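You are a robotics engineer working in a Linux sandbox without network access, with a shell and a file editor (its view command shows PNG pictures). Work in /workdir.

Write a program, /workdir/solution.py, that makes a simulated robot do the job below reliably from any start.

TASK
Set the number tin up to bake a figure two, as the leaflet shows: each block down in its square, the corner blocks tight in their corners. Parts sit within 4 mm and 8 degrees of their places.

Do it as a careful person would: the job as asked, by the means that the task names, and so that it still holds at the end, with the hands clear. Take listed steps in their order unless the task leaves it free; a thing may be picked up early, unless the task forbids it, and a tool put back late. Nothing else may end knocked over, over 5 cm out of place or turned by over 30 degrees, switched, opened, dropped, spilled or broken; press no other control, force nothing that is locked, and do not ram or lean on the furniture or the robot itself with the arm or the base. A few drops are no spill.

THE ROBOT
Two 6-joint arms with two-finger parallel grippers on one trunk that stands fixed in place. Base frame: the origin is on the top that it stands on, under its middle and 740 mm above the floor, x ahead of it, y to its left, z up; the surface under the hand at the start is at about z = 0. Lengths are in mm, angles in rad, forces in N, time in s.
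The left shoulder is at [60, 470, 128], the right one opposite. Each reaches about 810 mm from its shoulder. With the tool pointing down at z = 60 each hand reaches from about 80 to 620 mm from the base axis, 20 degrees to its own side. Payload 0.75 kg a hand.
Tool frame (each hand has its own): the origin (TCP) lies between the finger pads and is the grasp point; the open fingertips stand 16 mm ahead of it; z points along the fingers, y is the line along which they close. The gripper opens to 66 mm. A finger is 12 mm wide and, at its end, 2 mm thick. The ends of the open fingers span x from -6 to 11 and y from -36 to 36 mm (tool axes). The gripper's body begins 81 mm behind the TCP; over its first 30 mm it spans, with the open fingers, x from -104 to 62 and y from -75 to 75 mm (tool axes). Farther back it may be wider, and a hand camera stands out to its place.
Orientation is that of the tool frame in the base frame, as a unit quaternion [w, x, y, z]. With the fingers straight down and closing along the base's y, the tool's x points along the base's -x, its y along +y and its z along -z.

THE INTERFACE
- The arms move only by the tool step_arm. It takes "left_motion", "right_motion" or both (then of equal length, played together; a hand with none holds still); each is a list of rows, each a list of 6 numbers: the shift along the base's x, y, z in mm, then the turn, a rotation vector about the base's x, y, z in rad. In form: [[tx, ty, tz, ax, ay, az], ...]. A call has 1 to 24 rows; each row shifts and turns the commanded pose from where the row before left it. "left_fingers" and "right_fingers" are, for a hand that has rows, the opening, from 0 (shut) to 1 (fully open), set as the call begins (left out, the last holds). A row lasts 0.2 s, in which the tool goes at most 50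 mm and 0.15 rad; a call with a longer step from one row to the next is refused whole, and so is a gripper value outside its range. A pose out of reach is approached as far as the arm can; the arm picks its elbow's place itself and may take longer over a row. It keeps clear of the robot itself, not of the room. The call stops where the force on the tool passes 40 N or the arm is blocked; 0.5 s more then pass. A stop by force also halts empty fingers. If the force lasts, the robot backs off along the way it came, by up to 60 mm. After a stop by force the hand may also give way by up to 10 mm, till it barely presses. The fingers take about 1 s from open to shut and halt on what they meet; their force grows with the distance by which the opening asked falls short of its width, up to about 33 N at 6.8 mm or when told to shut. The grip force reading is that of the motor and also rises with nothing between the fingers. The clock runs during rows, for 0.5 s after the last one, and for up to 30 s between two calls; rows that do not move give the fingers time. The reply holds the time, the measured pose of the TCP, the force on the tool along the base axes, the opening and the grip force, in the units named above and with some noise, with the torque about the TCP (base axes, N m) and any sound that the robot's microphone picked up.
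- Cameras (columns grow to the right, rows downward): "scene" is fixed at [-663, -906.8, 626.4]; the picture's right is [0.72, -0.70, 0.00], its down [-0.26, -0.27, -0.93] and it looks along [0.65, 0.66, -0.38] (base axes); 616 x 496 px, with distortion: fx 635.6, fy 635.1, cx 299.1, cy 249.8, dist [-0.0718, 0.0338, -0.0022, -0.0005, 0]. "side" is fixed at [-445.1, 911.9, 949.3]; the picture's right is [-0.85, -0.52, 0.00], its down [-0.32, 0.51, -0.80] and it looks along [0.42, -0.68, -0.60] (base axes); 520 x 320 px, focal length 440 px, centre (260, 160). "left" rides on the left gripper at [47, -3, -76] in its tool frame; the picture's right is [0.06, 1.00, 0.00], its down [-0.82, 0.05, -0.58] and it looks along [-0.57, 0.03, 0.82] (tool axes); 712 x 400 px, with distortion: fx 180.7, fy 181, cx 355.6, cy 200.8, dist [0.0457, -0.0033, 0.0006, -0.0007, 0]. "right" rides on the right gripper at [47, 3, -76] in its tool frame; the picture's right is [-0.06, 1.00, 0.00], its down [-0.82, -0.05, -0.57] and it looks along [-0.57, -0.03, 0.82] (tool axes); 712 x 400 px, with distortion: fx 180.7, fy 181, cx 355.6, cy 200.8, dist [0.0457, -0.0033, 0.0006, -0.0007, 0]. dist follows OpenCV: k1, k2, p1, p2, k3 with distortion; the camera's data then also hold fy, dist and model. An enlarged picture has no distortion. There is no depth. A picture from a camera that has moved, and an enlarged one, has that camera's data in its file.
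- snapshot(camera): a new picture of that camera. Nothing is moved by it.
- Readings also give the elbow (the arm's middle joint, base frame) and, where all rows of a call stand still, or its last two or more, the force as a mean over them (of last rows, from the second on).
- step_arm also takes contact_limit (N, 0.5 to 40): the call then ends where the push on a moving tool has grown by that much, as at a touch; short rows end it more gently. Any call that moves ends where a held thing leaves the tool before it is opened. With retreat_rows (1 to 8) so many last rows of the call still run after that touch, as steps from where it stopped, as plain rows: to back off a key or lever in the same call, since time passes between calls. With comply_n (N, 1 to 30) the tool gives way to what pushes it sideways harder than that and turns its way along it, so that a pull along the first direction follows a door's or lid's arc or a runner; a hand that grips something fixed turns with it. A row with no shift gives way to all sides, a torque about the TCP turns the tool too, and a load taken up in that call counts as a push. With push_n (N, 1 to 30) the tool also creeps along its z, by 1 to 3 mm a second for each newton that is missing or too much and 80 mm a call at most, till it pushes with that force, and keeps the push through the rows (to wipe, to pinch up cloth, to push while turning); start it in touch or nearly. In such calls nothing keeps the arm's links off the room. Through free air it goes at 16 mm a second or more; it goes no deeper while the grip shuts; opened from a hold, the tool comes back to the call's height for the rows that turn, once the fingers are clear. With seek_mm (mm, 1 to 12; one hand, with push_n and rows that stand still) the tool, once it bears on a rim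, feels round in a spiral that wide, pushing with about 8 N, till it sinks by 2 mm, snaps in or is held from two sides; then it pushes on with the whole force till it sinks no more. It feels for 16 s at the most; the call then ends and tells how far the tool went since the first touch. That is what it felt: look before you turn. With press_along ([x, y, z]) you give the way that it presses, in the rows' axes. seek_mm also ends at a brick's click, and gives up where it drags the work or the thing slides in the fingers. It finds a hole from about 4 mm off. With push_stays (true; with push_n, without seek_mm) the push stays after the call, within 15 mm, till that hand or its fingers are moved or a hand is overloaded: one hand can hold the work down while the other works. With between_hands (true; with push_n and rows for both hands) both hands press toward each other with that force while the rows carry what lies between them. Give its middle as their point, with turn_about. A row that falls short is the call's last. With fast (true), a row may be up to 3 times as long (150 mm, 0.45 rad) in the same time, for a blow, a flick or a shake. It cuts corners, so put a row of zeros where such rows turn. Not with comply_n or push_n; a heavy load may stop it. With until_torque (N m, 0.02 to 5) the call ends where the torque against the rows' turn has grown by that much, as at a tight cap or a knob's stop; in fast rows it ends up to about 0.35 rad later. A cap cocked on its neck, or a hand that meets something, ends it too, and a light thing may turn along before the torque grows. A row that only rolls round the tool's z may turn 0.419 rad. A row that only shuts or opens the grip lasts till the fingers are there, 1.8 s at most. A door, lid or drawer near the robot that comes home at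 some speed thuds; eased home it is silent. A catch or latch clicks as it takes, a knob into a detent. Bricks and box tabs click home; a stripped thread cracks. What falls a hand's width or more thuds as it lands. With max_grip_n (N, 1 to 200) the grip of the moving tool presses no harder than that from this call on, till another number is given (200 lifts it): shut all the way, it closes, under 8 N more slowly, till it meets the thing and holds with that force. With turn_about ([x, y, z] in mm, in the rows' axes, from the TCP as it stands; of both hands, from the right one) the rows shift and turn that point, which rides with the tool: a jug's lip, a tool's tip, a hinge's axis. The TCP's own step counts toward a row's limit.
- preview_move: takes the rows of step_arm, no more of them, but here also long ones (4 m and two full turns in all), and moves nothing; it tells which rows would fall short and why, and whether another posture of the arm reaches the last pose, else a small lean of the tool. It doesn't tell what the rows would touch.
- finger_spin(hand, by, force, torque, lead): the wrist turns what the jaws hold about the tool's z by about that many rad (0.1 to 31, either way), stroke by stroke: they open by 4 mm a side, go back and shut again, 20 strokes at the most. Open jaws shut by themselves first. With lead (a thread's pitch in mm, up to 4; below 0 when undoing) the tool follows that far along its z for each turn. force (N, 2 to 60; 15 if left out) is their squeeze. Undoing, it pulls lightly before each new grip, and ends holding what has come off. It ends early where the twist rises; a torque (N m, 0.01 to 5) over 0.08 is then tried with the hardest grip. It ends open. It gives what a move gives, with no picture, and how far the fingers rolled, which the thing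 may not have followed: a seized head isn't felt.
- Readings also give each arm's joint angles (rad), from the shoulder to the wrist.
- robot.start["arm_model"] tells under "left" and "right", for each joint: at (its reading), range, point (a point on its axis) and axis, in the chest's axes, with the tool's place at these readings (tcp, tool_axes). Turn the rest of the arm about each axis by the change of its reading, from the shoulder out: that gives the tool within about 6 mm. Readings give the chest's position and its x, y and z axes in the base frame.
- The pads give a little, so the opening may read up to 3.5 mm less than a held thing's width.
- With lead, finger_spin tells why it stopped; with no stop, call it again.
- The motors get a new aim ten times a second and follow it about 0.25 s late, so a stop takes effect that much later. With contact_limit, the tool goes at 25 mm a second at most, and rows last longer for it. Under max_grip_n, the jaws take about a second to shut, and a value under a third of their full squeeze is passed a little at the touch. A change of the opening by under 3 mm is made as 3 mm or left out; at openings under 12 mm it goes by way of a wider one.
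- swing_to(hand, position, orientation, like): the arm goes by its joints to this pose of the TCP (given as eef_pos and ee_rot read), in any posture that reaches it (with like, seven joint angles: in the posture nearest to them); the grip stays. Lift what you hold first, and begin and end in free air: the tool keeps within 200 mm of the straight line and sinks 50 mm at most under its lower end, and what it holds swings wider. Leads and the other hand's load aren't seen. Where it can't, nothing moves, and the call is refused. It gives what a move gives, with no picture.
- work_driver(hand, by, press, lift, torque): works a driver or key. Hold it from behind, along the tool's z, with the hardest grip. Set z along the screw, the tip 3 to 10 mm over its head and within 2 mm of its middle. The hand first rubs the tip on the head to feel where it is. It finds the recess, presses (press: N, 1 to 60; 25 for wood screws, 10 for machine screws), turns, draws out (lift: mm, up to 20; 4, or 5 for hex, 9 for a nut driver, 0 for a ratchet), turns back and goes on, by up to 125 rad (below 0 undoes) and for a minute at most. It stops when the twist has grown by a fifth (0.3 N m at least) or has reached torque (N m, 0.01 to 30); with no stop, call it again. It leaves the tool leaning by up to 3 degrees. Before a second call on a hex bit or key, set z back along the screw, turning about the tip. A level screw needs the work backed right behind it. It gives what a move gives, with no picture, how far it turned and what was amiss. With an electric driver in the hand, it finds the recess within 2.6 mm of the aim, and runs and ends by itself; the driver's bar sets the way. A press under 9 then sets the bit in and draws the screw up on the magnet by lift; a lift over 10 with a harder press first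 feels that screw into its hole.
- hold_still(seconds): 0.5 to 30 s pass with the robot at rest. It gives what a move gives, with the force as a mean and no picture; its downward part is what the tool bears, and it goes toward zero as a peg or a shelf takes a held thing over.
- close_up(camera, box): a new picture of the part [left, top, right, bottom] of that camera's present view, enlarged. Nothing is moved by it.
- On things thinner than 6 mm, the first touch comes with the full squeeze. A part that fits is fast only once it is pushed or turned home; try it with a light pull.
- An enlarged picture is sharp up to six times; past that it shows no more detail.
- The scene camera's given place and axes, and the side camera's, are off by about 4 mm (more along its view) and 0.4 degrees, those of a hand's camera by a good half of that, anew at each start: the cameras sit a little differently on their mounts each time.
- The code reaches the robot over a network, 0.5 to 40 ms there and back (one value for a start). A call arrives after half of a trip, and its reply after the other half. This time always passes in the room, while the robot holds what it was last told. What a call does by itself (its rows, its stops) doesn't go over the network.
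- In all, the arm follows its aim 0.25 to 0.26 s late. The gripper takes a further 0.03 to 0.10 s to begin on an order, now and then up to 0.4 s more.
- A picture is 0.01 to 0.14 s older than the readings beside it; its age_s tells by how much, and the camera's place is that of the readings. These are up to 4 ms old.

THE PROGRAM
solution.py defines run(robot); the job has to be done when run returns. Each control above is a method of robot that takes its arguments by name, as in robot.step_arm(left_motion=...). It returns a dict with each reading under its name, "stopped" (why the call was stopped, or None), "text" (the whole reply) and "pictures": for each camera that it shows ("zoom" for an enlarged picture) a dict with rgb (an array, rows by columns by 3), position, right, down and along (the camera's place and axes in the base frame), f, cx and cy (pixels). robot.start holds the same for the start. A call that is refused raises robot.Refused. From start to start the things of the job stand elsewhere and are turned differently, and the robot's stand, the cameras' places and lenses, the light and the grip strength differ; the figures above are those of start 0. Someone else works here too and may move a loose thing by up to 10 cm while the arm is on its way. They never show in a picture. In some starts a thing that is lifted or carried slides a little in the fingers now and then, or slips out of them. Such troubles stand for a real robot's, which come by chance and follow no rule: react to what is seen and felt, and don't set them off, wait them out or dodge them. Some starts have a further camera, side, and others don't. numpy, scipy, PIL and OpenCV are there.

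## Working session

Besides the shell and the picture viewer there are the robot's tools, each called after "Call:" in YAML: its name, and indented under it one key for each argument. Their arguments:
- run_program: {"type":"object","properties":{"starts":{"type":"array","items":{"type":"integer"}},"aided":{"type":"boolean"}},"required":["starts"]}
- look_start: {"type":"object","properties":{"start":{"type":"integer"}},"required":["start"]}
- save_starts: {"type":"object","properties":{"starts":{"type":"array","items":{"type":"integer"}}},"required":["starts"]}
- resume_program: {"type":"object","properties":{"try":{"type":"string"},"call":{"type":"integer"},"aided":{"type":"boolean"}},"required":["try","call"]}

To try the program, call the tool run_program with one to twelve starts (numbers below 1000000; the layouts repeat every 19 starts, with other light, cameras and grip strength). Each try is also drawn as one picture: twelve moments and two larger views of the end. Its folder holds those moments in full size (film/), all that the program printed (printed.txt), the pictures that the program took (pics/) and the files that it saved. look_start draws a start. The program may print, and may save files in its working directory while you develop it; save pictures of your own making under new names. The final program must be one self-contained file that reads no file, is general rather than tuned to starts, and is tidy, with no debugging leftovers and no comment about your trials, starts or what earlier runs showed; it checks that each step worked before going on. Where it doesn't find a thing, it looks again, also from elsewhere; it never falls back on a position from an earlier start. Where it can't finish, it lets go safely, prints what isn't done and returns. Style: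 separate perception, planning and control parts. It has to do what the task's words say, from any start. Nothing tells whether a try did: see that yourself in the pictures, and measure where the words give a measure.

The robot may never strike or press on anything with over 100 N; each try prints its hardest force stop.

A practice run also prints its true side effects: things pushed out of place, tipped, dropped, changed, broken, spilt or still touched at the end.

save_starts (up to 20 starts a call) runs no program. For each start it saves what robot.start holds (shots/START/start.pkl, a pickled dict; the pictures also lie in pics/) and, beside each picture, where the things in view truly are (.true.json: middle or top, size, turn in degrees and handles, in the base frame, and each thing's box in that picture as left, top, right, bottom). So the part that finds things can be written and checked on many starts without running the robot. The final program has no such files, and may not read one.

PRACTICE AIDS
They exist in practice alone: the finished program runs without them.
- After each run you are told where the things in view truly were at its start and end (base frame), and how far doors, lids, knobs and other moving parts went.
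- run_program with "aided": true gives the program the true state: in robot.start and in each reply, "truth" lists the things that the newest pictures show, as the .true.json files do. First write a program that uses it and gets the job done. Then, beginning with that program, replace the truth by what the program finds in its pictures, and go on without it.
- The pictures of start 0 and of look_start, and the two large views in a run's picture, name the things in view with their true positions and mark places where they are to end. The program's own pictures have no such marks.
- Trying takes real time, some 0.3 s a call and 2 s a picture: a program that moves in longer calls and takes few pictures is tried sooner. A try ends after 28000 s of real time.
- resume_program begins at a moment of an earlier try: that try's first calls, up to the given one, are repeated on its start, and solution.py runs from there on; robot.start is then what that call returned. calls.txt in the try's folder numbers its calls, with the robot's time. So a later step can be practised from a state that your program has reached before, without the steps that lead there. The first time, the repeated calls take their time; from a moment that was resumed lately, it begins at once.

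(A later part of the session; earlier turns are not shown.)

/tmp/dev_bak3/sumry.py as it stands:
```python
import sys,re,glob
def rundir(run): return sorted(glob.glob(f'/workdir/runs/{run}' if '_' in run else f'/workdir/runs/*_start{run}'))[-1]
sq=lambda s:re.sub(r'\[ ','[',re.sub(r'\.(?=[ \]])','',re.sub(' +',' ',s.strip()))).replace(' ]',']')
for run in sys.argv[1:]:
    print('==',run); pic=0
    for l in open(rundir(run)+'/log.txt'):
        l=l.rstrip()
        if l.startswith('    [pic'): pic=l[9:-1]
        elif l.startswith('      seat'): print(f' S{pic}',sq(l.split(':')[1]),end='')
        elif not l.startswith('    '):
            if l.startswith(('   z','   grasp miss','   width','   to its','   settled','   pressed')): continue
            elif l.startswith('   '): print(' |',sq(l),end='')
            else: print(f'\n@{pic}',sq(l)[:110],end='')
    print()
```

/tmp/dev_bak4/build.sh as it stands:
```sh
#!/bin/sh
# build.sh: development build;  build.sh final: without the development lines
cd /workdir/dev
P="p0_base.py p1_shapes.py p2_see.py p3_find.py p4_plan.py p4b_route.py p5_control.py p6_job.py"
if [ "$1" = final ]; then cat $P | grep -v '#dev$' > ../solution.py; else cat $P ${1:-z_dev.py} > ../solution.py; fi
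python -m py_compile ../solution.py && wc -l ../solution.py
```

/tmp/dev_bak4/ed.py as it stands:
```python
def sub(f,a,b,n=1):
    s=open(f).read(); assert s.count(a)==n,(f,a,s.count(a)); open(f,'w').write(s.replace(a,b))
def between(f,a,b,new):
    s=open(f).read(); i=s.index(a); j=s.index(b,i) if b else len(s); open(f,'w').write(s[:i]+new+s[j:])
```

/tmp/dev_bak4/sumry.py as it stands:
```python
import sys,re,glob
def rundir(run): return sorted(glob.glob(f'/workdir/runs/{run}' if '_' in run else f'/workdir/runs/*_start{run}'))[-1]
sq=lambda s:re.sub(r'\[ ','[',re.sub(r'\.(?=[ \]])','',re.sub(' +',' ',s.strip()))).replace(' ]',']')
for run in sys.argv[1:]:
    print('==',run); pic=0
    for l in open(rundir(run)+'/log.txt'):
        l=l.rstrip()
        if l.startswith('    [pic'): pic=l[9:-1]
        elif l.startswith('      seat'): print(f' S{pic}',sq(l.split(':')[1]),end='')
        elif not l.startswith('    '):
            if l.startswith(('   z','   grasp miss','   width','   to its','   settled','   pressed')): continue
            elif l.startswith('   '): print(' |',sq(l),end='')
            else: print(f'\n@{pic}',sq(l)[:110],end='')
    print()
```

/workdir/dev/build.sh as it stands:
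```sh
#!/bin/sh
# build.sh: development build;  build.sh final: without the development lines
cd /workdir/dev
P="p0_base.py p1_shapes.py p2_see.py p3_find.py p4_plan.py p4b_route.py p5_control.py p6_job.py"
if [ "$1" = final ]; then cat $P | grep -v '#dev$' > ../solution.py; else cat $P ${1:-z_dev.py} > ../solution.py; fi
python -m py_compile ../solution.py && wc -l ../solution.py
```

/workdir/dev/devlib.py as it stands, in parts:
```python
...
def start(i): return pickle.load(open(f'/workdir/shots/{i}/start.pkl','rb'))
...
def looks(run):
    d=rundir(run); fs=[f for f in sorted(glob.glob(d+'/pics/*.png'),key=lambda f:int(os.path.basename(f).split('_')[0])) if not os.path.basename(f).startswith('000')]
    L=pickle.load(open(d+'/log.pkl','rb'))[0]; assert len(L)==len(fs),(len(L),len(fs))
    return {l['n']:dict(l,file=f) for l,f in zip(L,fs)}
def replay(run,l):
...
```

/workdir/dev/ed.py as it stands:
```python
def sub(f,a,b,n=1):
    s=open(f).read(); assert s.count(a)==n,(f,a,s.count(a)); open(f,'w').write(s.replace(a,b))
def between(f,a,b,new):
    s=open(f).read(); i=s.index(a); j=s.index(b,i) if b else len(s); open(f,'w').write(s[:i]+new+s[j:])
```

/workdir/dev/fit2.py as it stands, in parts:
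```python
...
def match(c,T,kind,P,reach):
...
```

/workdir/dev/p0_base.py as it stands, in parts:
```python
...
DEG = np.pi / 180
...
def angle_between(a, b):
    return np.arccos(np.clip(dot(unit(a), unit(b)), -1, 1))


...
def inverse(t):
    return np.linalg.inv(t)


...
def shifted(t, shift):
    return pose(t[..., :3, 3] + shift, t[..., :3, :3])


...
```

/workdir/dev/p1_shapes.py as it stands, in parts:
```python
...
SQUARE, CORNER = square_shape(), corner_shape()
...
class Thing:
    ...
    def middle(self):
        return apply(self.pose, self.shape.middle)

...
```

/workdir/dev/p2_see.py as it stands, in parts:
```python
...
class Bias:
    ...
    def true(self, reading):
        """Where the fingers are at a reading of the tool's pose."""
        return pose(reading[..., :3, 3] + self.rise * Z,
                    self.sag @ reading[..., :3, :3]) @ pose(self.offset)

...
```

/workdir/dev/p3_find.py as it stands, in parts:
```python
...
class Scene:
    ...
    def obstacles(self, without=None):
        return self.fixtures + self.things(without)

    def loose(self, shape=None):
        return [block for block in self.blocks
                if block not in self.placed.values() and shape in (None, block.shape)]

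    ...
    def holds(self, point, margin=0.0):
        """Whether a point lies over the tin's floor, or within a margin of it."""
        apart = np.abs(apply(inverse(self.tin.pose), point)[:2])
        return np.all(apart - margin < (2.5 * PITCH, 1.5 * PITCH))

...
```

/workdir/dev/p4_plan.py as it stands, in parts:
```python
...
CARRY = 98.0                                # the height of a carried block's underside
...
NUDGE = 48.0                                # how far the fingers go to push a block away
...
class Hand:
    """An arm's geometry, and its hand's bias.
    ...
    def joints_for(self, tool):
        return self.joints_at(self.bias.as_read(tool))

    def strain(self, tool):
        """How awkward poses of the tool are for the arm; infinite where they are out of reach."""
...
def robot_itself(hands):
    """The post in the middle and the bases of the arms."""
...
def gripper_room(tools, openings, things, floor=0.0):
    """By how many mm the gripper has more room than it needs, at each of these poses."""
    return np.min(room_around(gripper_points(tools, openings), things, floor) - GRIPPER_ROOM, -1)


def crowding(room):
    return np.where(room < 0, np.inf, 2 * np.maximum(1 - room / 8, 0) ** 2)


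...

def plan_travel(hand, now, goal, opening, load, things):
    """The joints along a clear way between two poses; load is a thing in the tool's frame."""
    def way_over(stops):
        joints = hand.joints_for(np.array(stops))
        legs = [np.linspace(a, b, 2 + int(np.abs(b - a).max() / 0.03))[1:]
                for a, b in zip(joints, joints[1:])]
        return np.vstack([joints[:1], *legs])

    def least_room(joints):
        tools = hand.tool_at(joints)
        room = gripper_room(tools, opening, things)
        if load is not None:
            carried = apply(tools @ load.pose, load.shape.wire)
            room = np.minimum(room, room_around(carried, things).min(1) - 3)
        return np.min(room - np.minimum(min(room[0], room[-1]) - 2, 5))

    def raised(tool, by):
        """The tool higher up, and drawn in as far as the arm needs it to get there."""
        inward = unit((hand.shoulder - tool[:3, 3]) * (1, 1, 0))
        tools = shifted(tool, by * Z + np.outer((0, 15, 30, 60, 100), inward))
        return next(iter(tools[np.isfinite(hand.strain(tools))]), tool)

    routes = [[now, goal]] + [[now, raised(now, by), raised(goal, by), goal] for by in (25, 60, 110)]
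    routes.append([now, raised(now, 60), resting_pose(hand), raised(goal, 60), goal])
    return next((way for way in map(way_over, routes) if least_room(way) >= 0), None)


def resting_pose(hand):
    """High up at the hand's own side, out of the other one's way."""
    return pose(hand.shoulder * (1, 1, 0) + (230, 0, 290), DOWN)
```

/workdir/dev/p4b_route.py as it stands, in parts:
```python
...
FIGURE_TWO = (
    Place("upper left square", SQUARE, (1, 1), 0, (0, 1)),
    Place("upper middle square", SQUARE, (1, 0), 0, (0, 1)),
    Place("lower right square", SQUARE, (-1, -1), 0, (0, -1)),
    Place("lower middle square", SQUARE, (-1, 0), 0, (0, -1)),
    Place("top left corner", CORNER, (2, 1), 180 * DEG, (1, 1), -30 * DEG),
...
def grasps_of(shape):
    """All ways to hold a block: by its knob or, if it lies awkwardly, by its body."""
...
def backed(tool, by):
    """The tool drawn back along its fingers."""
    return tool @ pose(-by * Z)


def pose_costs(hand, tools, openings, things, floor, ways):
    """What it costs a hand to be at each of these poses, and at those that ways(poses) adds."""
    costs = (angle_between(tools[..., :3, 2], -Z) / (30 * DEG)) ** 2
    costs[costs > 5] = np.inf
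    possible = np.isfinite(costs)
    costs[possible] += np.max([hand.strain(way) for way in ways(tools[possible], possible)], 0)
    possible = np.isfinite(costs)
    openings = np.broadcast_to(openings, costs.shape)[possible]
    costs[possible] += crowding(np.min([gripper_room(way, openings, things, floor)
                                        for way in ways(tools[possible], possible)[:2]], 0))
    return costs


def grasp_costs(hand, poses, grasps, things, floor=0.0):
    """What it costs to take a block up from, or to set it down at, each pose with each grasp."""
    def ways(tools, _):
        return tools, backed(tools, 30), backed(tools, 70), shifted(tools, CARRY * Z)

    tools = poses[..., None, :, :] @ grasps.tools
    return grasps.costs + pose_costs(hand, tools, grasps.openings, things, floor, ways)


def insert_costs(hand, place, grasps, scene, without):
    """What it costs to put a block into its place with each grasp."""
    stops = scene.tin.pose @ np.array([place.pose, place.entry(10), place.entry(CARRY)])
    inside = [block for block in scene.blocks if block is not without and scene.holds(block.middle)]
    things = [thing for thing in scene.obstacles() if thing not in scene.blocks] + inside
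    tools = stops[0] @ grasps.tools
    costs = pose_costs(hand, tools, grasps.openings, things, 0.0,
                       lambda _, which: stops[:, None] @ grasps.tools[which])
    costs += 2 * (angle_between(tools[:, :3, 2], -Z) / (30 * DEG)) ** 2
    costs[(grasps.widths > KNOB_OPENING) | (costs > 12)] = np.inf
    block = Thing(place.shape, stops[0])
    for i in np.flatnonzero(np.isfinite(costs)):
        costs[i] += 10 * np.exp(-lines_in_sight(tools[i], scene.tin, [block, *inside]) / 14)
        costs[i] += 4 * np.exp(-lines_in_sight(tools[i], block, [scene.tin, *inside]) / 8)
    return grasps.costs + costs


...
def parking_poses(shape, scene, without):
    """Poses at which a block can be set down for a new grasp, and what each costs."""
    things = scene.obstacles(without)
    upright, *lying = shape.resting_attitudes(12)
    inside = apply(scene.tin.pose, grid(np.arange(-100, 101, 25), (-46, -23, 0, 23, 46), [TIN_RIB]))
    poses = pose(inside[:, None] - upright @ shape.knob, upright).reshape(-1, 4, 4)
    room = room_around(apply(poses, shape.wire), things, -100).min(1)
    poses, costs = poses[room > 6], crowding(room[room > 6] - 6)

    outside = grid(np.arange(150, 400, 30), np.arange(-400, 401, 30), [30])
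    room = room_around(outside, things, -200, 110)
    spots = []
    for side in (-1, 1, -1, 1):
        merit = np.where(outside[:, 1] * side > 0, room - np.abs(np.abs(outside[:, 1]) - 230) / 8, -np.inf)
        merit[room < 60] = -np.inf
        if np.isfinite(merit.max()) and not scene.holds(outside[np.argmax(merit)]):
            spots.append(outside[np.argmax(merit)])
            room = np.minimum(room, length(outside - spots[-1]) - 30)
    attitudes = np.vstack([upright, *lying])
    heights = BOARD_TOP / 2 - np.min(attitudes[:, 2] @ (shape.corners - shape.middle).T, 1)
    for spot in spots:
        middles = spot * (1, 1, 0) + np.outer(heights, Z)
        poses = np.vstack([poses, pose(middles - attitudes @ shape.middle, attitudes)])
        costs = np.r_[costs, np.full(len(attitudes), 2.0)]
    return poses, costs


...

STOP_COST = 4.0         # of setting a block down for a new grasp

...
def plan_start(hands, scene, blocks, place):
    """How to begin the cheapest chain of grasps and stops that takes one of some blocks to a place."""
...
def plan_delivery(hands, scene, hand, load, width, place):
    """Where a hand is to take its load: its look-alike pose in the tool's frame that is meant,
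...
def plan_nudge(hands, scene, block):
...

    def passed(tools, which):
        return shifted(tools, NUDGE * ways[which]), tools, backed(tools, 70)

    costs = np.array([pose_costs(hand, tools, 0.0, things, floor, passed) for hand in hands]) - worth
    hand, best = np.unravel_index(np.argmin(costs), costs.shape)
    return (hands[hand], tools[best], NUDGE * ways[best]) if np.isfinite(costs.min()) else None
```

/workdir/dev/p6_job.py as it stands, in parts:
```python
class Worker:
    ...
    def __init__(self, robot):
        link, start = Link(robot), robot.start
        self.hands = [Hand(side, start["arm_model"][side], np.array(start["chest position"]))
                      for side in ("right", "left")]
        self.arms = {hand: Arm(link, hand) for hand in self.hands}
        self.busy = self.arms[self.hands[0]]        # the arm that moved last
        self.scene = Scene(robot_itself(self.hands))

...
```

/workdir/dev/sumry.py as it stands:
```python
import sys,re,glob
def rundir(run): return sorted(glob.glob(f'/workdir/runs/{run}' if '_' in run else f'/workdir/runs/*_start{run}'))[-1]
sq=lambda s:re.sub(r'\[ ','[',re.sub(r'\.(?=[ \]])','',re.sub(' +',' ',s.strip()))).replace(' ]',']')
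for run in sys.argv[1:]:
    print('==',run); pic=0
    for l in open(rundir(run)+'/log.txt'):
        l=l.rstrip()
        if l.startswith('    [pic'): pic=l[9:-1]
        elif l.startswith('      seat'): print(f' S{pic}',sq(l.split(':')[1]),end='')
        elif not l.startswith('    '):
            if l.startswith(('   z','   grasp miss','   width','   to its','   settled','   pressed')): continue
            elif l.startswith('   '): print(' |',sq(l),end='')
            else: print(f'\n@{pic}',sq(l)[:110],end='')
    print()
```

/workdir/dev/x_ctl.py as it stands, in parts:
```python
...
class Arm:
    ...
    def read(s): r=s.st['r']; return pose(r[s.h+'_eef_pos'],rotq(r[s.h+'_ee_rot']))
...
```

```bash
cd /workdir/dev; cat > t47.py <<'E'
from devlib import *
run,n=sys.argv[1].split(':'); L=looks(run); K=sorted(L); l=L[int(n)]; nx=L[K[K.index(int(n))+1]]
v,sc,_=replay(run,nx); st=start(0)
H=[Hand(s,st['arm_model'][s],np.array(st['chest position'])) for s in('right','left')]; sc.fixtures=robot_itself(H); h=H[0]
h.bias.sag,h.bias.rise,h.bias.offset=l['bias']
pl=FIGURE_TWO[len(sc.placed)]
b=min(sc.loose(),key=lambda b:b.middle[0]); s=plan_start(H,sc,[b],pl); print(s.cost,s.hand.side,b.middle)
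goal=backed(s.twin@s.grasp.tools,70); now=h.bias.true(l['reading']); print(now[:3,3],goal[:3,3],goal[:3,2],h.joints_for(now),h.joints_for(goal))
src=open('p4_plan.py').read(); i=src.index('def plan_travel'); j=src.index('def resting_pose')
exec(src[i:j].replace("        return np.min(room - np","        print(room.round().astype(int)[::max(1,len(room)//30)],room[-6:]);return np.min(room - np"))
print(plan_travel(h,now,goal,38.,None,sc.obstacles()) is not None)
for t in sc.obstacles(): print(getattr(t.shape,'name',''),t.middle.round(),gripper_room(goal,38.,[t]).round(1),end=' | ')
E
python t47.py 019_start1007:326 | grep -v "^ *\(tin\|seat\)"
```

```text
18.018113299592475 right [   0.75 -224.53   14.31]
[286.01 100.65 115.12] [ -31.31 -155.75   76.65] [ 0.23 -0.47 -0.85] [ 1.2   1.27  0.   -0.01  1.82  0.06] [ 1.91  0.56  1.49 -0.09  1.6  -0.1 ]
[ 16  16  16  16  16  16  16  16  16  16  16  16  16  16  16  16  16  16  16  16  16  16  14   9   1  -6 -13 -20 -23 -26 -27 -26 -27 -25 -24 -25 -24 -26 -27 -26 -25 -30 -28 -25 -24 -22 -27 -27 -27
 -18 -10] [-21.82 -26.71 -26.55 -26.81 -18.46  -9.63]
[ 16  16  16  16  16  16  16  16  16  16  16  16  16  16  16  16  16  16  16  16  16  16  16  16  16  16  16  16  16  16  16  16   8  -3 -13 -24 -29 -23 -23 -14 -20 -23 -27 -29 -28 -27 -28 -19 -23
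 -15 -14 -12 -10] [-18.79 -22.61 -14.54 -13.87 -11.85  -9.63]
[ 16  16  16  16  16  16  16  16  16  16  16  16  16  16  16  16  16  16  16  16  16  16  16  16  16  16  16  16  16  16  16  16  16  16  16  16  16  16   6  -4  -7  -6   2 -12 -28 -25 -26 -26 -24
 -14 -14 -16 -17 -16 -15 -12 -10] [-15.66 -16.85 -15.97 -14.89 -12.45  -9.63]
[ 16  16  16  16  16  16  16  16  16  16  16  16  16  16  16  16  16  16  16  16  16  16  16  16  16  16  16  16  16  16  16  16  10   4   2   3   7  -7 -20 -27 -30 -25 -30 -22  -8  -7  -9 -13 -16
 -18 -19 -19 -18 -16 -13 -10] [-19.1  -19.02 -17.6  -15.67 -12.69  -9.63]
[ 16  16  16  16  16  16  16  16  16  16  16  16  16  16  16  16  16  16  16  16  16  16  16  16  16  16  16  16  16  16  16  10 -24  -8 -16] [-15.66 -16.85 -15.97 -14.89 -12.45  -9.63]
False
 [-0. -0. 52.] 16.0 |  [-95.  -0. 350.] -9.6 |  [  60. -470.    6.] 16.0 |  [  60. -470.   40.] 16.0 |  [  60. -470.  210.] 16.0 |  [ 60. 470.   6.] 16.0 |  [ 60. 470.  40.] 16.0 |  [ 60. 470. 210.] 16.0 |  [413.  47.  25.] 16.0 |  [574.   3.  89.] 16.0 | square [329.  93.  30.] 16.0 | square [333.  42.  30.] 16.0 | square [234. -19.  30.] 16.0 | square [230.  33.  30.] 16.0 | corner [389. 106.  30.] 16.0 | corner [398. -15.  30.] 16.0 | corner [   1. -225.   14.] 16.0 | corner [286.  98.  30.] 16.0 | 
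```

```bash
cd /workdir/dev; cat > t48.py <<'E'
from devlib import *
st=start(0)
for a in sys.argv[1:]:
    run,n=a.split(':'); L=looks(run); K=sorted(L); l=L[int(n)]; nx=L[K[K.index(int(n))+1]]
    v,sc,_=replay(run,nx)
    H=[Hand(s,st['arm_model'][s],np.array(st['chest position'])) for s in('right','left')]; sc.fixtures=robot_itself(H)
    for h in H:
        ll=[L[k] for k in K if k<=int(n) and L[k]['side']==h.side][-1]; h.bias.sag,h.bias.rise,h.bias.offset=ll['bias']
    pl=FIGURE_TWO[len(sc.placed)]; grasps_of(CORNER); t0=time.process_time()
    s=plan_start(H,sc,sc.loose(pl.shape),pl); t=time.process_time()-t0
    goal=backed(s.twin@s.grasp.tools,70)
    print(a,round(s.cost,1),s.hand.side,s.block.middle.round(),s.grasp.widths,'t %.1f'%t,'way',plan_travel(s.hand,resting_pose(s.hand),goal,float(s.grasp.openings),None,sc.obstacles()) is not None)
E
A="019_start1007:326 019_start1007:146 019_start1007:355 017_start123:271 017_start123:411"; python t48.py $A; python - <<'E'
from ed import *
sub('p4b_route.py','''    openings = np.broadcast_to(openings, costs.shape)[possible]
    costs[possible] += crowding(np.min([gripper_room(way, openings, things, floor)
                                        for way in ways(tools[possible], possible)[:2]], 0))
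    return costs
''','''    room = np.where(possible, np.inf, -1.0)
    openings = np.broadcast_to(openings, costs.shape)
    for way in ways(tools):
        clear = room >= 0
        room[clear] = np.minimum(room[clear], gripper_room(way[clear], openings[clear], things, floor))
    return costs + crowding(room)
''')
sub('p4b_route.py','''    costs[costs > 5] = np.inf
    possible = np.isfinite(costs)
    costs[possible] += np.max([hand.strain(way) for way in ways(tools[possible], possible)], 0)
    possible = np.isfinite(costs)
''','''    possible = costs < 5
    costs[possible] += np.max([hand.strain(way[possible]) for way in ways], 0)
    possible &= np.isfinite(costs)
''')
sub('p4b_route.py','for way in ways(tools):','for way in ways:')
sub('p4b_route.py','''def pose_costs(hand, tools, openings, things, floor, ways):
    """What it costs a hand to be at each of these poses, and at those that ways(poses) adds."""
    costs = (angle_between(tools[..., :3, 2], -Z) / (30 * DEG)) ** 2
''','''def pose_costs(hand, ways, openings, things, floor):
    """What it costs a hand to pass some poses in a row. ways has a stack of choices for each."""
    costs = (angle_between(ways[0][..., :3, 2], -Z) / (30 * DEG)) ** 2
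''')
between('p4b_route.py','''    def ways(tools, _):''','''def insert_costs''','''    tools = poses[..., None, :, :] @ grasps.tools
    ways = tools, backed(tools, 30), backed(tools, 70), shifted(tools, CARRY * Z)
    return grasps.costs + pose_costs(hand, ways, grasps.openings, things, floor)


''')
sub('p4b_route.py','''    costs = pose_costs(hand, tools, grasps.openings, things, 0.0,
                       lambda _, which: stops[:, None] @ grasps.tools[which])
''','''    costs = pose_costs(hand, stops[:, None] @ grasps.tools, grasps.openings, things, 0.0)
''')
sub('p4b_route.py','''
    def passed(tools, which):
        return shifted(tools, NUDGE * ways[which]), tools, backed(tools, 70)

    costs = np.array([pose_costs(hand, tools, 0.0, things, floor, passed) for hand in hands]) - worth
''','''    passed = tools, shifted(tools, NUDGE * ways), backed(tools, 70)
    costs = np.array([pose_costs(hand, passed, 0.0, things, floor) for hand in hands]) - worth
''')
E
python t48.py $A; grep -n "def pose_costs" -A24 p4b_route.py
```

```text
019_start1007:326 18.0 right [   1. -225.   14.] 15.0 t 3.2 way False
019_start1007:146 7.9 right [ 385. -299.   36.] 15.0 t 2.5 way True
019_start1007:355 15.2 right [ 301. -220.   24.] 15.0 t 3.1 way True
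017_start123:271 24.6 right [209. -86.  18.] 45.4 t 2.7 way True
017_start123:411 17.4 right [  10. -305.   14.] 15.0 t 2.9 way True
019_start1007:326 24.7 right [   1. -225.   14.] 45.4 t 3.1 way True
019_start1007:146 7.9 right [ 385. -299.   36.] 15.0 t 2.5 way True
019_start1007:355 15.2 right [ 301. -220.   24.] 15.0 t 3.1 way True
017_start123:271 24.6 right [209. -86.  18.] 45.4 t 3.2 way True
017_start123:411 17.4 right [  10. -305.   14.] 15.0 t 3.0 way True
127:def pose_costs(hand, ways, openings, things, floor):
128-    """What it costs a hand to pass some poses in a row. ways has a stack of choices for each."""
129-    costs = (angle_between(ways[0][..., :3, 2], -Z) / (30 * DEG)) ** 2
130-    possible = costs < 5
131-    costs[possible] += np.max([hand.strain(way[possible]) for way in ways], 0)
132-    possible &= np.isfinite(costs)
133-    room = np.where(possible, np.inf, -1.0)
134-    openings = np.broadcast_to(openings, costs.shape)
135-    for way in ways:
136-        clear = room >= 0
137-        room[clear] = np.minimum(room[clear], gripper_room(way[clear], openings[clear], things, floor))
138-    return costs + crowding(room)
139-
140-
141-def grasp_costs(hand, poses, grasps, things, floor=0.0):
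142-    """What it costs to take a block up from, or to set it down at, each pose with each grasp."""
143-    tools = poses[..., None, :, :] @ grasps.tools
144-    ways = tools, backed(tools, 30), backed(tools, 70), shifted(tools, CARRY * Z)
145-    return grasps.costs + pose_costs(hand, ways, grasps.openings, things, floor)
146-
147-
148-def insert_costs(hand, place, grasps, scene, without):
149-    """What it costs to put a block into its place with each grasp."""
150-    stops = scene.tin.pose @ np.array([place.pose, place.entry(10), place.entry(CARRY)])
151-    inside = [block for block in scene.blocks if block is not without and scene.holds(block.middle)]
```

```bash
cd /workdir/dev; python sumry.py 019_start1002 | cut -c1-140 | sed -n '8,22p'; cat > t49.py <<'E'
from devlib import *
import re
st=start(0); pp=parking_poses
for d in sorted(glob.glob('/workdir/runs/019_*')+glob.glob('/workdir/runs/017_start1[34]*')):
    run=os.path.basename(d); t=open(d+'/log.txt').read(); i=t.index('\ntop left corner:'); n=int(re.findall(r'\[pic (\d+)',t[:i])[-1])
    L=looks(run); K=sorted(L); nx=L[K[K.index(n)+1]]; v,sc,_=replay(run,nx)
    H=[Hand(s,st['arm_model'][s],np.array(st['chest position'])) for s in('right','left')]; sc.fixtures=robot_itself(H)
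    for h in H: h.bias.sag,h.bias.rise,h.bias.offset=[L[k] for k in K if k<=n and L[k]['side']==h.side][-1]['bias']
    pl=FIGURE_TWO[4]; out=[]
    for fee in (0,50):
        def parking_poses(shape,scene,without):
            P,c=pp(shape,scene,without); return P,c+fee*np.array([scene.holds(p[:3,3]) for p in P])
        s=plan_start(H,sc,sc.loose(pl.shape),pl); ld=Thing(CORNER,inverse(s.grasp.tools)); B=sc.blocks; sc.blocks=[b for b in B if b is not s.block]
        r=plan_delivery(H,sc,s.hand,ld,15,pl); sc.blocks=B
        out.append(f"{s.hand.side} {s.cost:.1f} {None if r is None or r[1] is None else (r[1][:3,3].round(),sc.holds(r[1][:3,3]))}")
    print(run,out)
E
python t49.py | grep -v "^  "
```

```text
@88 lower right square: left cost 0.7 width 15.0 tilt 10 from [252 217 40] leaning 21 S117 [-0.2 -0.4 -0.1] [-0 0.1 0.3] S119 [-0.1 -0.5 -0.
@119 lower middle square: left cost 0.9 width 15.0 tilt 10 from [416 200 37] leaning 25
@122 Trying again: the square has moved.
@122 lower middle square: left cost 0.7 width 15.0 tilt 10 from [433 201 33] leaning 17 S148 [-0.8 -0.6 -0.3] [-0.1 -0.1 0.1] S150 [-0.7 -0.
@150 top left corner: right cost 8.0 width 15.0 tilt 10 from [382 -242 36] leaning 2
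@158 Trying again: a move was stopped: stopped in row 5 (right hand): the held thing left the tool; the commanded p
@162 top left corner: right cost 8.0 width 15.0 tilt 10 from [272 -204 36] leaning 0 | to (array([211., 60., 5]), 0)
@184 top left corner: left cost 3.6 width 15.0 tilt 0 from [202 64 31] leaning 0
@197 Trying again: a move was stopped: stopped in row 7 (left hand): the held thing left the tool; the commanded po S202 [-0.6 0.1 -0.2] [0.
@202 top left corner: left cost 6.0 width 15.0 tilt 0 from [192 83 29] leaning 0 S231 [0.3 -0.5 0.1] [0 -0.1 0.5] S233 [0.2 -0.4 -0] [-0 -0.
@233 top right corner: right cost 4.6 width 15.0 tilt 15 from [399 -227 30] leaning 12
@238 Trying again: the corner has moved.
@238 top right corner: right cost 4.1 width 15.0 tilt 15 from [383 -241 33] leaning 1 S267 [0.3 1 -0.1] [-0.1 -0 -0.3] S269 [0.1 1.1 -0] [-0
@269 middle left corner: right cost 24.0 width 45.4 tilt 90 from [462 -131 18] leaning 89 | to (array([290., -238., 29]), 90)
@287 middle left corner: right cost 24.4 width 45.4 tilt 90 from [204 -354 15] leaning 90 | to (array([157., -305., 4]), 90)
017_start133 ['right 8.0 (array([188.,  73.,   6.]), np.True_)', 'right 8.0 (array([188.,  73.,   6.]), np.True_)']
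017_start134 ['left 4.6 None', 'left 4.6 None']
017_start135 ['left 7.4 None', 'left 7.4 None']
017_start136 ['right 7.9 (array([335.,  34.,   5.]), np.True_)', 'right 7.9 (array([335.,  34.,   5.]), np.True_)']
017_start138 ['right 7.9 (array([183.,  76.,   6.]), np.True_)', 'right 7.9 (array([183.,  76.,   6.]), np.True_)']
017_start139 ['right 4.5 None', 'right 4.5 None']
017_start140 ['left 4.6 None', 'left 4.6 None']
017_start142 ['right 8.9 (array([226.,  76.,   6.]), np.True_)', 'right 8.9 (array([226.,  76.,   6.]), np.True_)']
017_start143 ['right 8.4 (array([340.,  45.,   5.]), np.True_)', 'right 8.4 (array([340.,  45.,   5.]), np.True_)']
017_start147 ['right 8.2 (array([211.,  57.,   5.]), np.True_)', 'right 8.2 (array([211.,  57.,   5.]), np.True_)']
019_start1001 ['right 10.1 None', 'right 10.1 None']
019_start1002 ['right 8.0 (array([211.,  60.,   5.]), np.True_)', 'right 8.0 (array([211.,  60.,   5.]), np.True_)']
019_start1003 ['right 6.7 None', 'right 6.7 None']
019_start1004 ['left 9.4 None', 'left 9.4 None']
019_start1005 ['right 6.4 None', 'right 6.4 None']
019_start1006 ['right 6.5 None', 'right 6.5 None']
019_start1007 ['right 7.9 (array([184.,  71.,   6.]), np.True_)', 'right 7.9 (array([184.,  71.,   6.]), np.True_)']
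019_start1008 ['left 4.5 None', 'left 4.5 None']
019_start1009 ['right 7.9 (array([264.,  21.,   5.]), np.True_)', 'right 7.9 (array([264.,  21.,   5.]), np.True_)']
019_start1012 ['right 8.1 (array([278.,  -3.,   5.]), np.True_)', 'right 8.1 (array([278.,  -3.,   5.]), np.True_)']
019_start1013 ['right 4.5 None', 'right 4.5 None']
019_start123 ['right 9.6 None', 'right 9.6 None']
```

```bash
cd /workdir/dev; sed -i 's/^        s=plan_start(H,sc,sc.loose/        import devlib; devlib.parking_poses=parking_poses\n        s=plan_start(H,sc,sc.loose/' t49.py; python t49.py | grep -v "^  " | sed 's/array//g; s/np.//g; s/  */ /g'
```

```text
017_start133 ['right 8.0 (([188., 73., 6.]), True_)', 'right 10.1 None']
017_start134 ['left 4.6 None', 'left 4.6 None']
017_start135 ['left 7.4 None', 'left 7.4 None']
017_start136 ['right 7.9 (([335., 34., 5.]), True_)', 'left 9.6 None']
017_start138 ['right 7.9 (([183., 76., 6.]), True_)', 'left 8.6 None']
017_start139 ['right 4.5 None', 'right 4.5 None']
017_start140 ['left 4.6 None', 'left 4.6 None']
017_start142 ['right 8.9 (([226., 76., 6.]), True_)', 'right 9.6 None']
017_start143 ['right 8.4 (([340., 45., 5.]), True_)', 'left 9.5 None']
017_start147 ['right 8.2 (([211., 57., 5.]), True_)', 'right 9.9 None']
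019_start1001 ['right 10.1 None', 'right 10.1 None']
019_start1002 ['right 8.0 (([211., 60., 5.]), True_)', 'right 10.2 None']
019_start1003 ['right 6.7 None', 'right 6.7 None']
019_start1004 ['left 9.4 None', 'left 9.4 None']
019_start1005 ['right 6.4 None', 'right 6.4 None']
019_start1006 ['right 6.5 None', 'right 6.5 None']
019_start1007 ['right 7.9 (([184., 71., 6.]), True_)', 'right 10.2 None']
019_start1008 ['left 4.5 None', 'left 4.5 None']
019_start1009 ['right 7.9 (([264., 21., 5.]), True_)', 'right 9.6 None']
019_start1012 ['right 8.1 (([278., -3., 5.]), True_)', 'left 8.9 None']
019_start1013 ['right 4.5 None', 'right 4.5 None']
019_start123 ['right 9.6 None', 'right 9.6 None']
```

```bash
cd /workdir/dev; cat > t50.py <<'E'
import re,glob,numpy as np,collections
R=collections.defaultdict(list)
for f in sorted(glob.glob('/workdir/runs/01[4-9]_*/log.txt')):
    t=open(f).read(); parts=re.split(r'\n(?=(?:top|middle|upper|lower) \w+ \w+: )',t)
    for p in parts[1:]:
        m=re.match(r'(\w+ \w+ \w+): (\w+) cost ([\d.]+)',p)
        if not m or 'to its place' not in p: continue
        c=float(m.group(3)); q=p[p.index('to its place'):]
        tr=re.findall(r'Trying again: (.{30})',q); mend=q.count('width')
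        s=re.findall(r'seat '+m.group(1)+r': \[([^\]]*)\]',q); e=max(abs(float(x)) for x in s[0].split()[:2]) if s else np.nan
        R[(m.group(1)[-6:],min(int(c//2*2),10))].append((len(tr)>0,mend>0,e))
        if tr or (mend and c>6): print(f.split('/')[3],m.groups(),mend,tr)
for k in sorted(R): a=np.array(R[k]); print(k,len(a),np.nanmean(a,0).round(2))
E
python t50.py
```

```text
014_start10 ('upper left square', 'left', '0.3') 3 ['the upper left square does not']
014_start10 ('top right corner', 'right', '9.2') 1 []
014_start10 ('middle left corner', 'left', '6.9') 1 []
014_start14 ('top right corner', 'right', '4.2') 1 ['the top right corner does not ']
014_start2 ('middle left corner', 'right', '7.6') 1 []
014_start5 ('upper left square', 'left', '0.3') 3 ['the upper left square does not']
014_start6 ('upper middle square', 'left', '0.3') 3 ['the fingers missed the square.']
014_start8 ('top left corner', 'right', '6.4') 3 ['the block does not get over it']
014_start9 ('top left corner', 'right', '9.2') 3 ['the fingers missed the corner.']
014_start9 ('top right corner', 'right', '4.2') 2 ['the top right corner does not ']
015_start0 ('top right corner', 'right', '4.0') 0 ['the top right corner does not ']
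015_start14 ('top right corner', 'right', '4.8') 0 ['the top right corner does not ']
015_start17 ('lower middle square', 'left', '0.6') 0 ['the lower middle square does n']
015_start17 ('top right corner', 'right', '4.1') 0 ['the top right corner does not ']
015_start4 ('top left corner', 'left', '6.1') 2 ['the top left corner does not s']
015_start5 ('top right corner', 'right', '4.5') 0 ['the top right corner does not ']
015_start5 ('middle right corner', 'right', '3.0') 0 ['the middle right corner does n']
016_start124 ('middle left corner', 'left', '6.7') 1 []
016_start126 ('top left corner', 'right', '6.3') 2 []
017_start136 ('middle left corner', 'left', '6.6') 1 []
017_start143 ('top right corner', 'right', '9.1') 2 []
019_start1001 ('top left corner', 'right', '10.0') 1 []
('corner', 2) 103 [0.01 0.22 1.24]
('corner', 4) 72 [0.08 0.22 1.26]
('corner', 6) 28 [0.07 0.25 0.99]
('corner', 8) 13 [0.08 0.23 0.98]
('corner', 10) 2 [0.  0.5 0.7]
('square', 0) 223 [0.02 0.16 0.89]
('square', 2) 1 [0.  0.  0.6]
```

```bash
cd /workdir/dev; python - <<'E'
from ed import *
sub('p4b_route.py','poses, costs = poses[room > 6], crowding(room[room > 6] - 6)','poses, costs = poses[room > 6], 1 + crowding(room[room > 6] - 6)')
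sub('p4b_route.py','costs = np.r_[costs, np.full(len(attitudes), 2.0)]','costs = np.r_[costs, np.zeros(len(attitudes))]')
sub('p4b_route.py','STOP_COST = 4.0 ','STOP_COST = 6.0 ')
E
python t48.py 019_start1007:326 019_start1007:146 019_start1007:355; ./build.sh
```

```text
019_start1007:326 24.7 right [   1. -225.   14.] 45.4 t 3.2 way True
019_start1007:146 10.2 right [ 331. -202.   30.] 15.0 t 2.5 way True
019_start1007:355 15.2 right [ 301. -220.   24.] 15.0 t 3.2 way True
2237 ../solution.py
```

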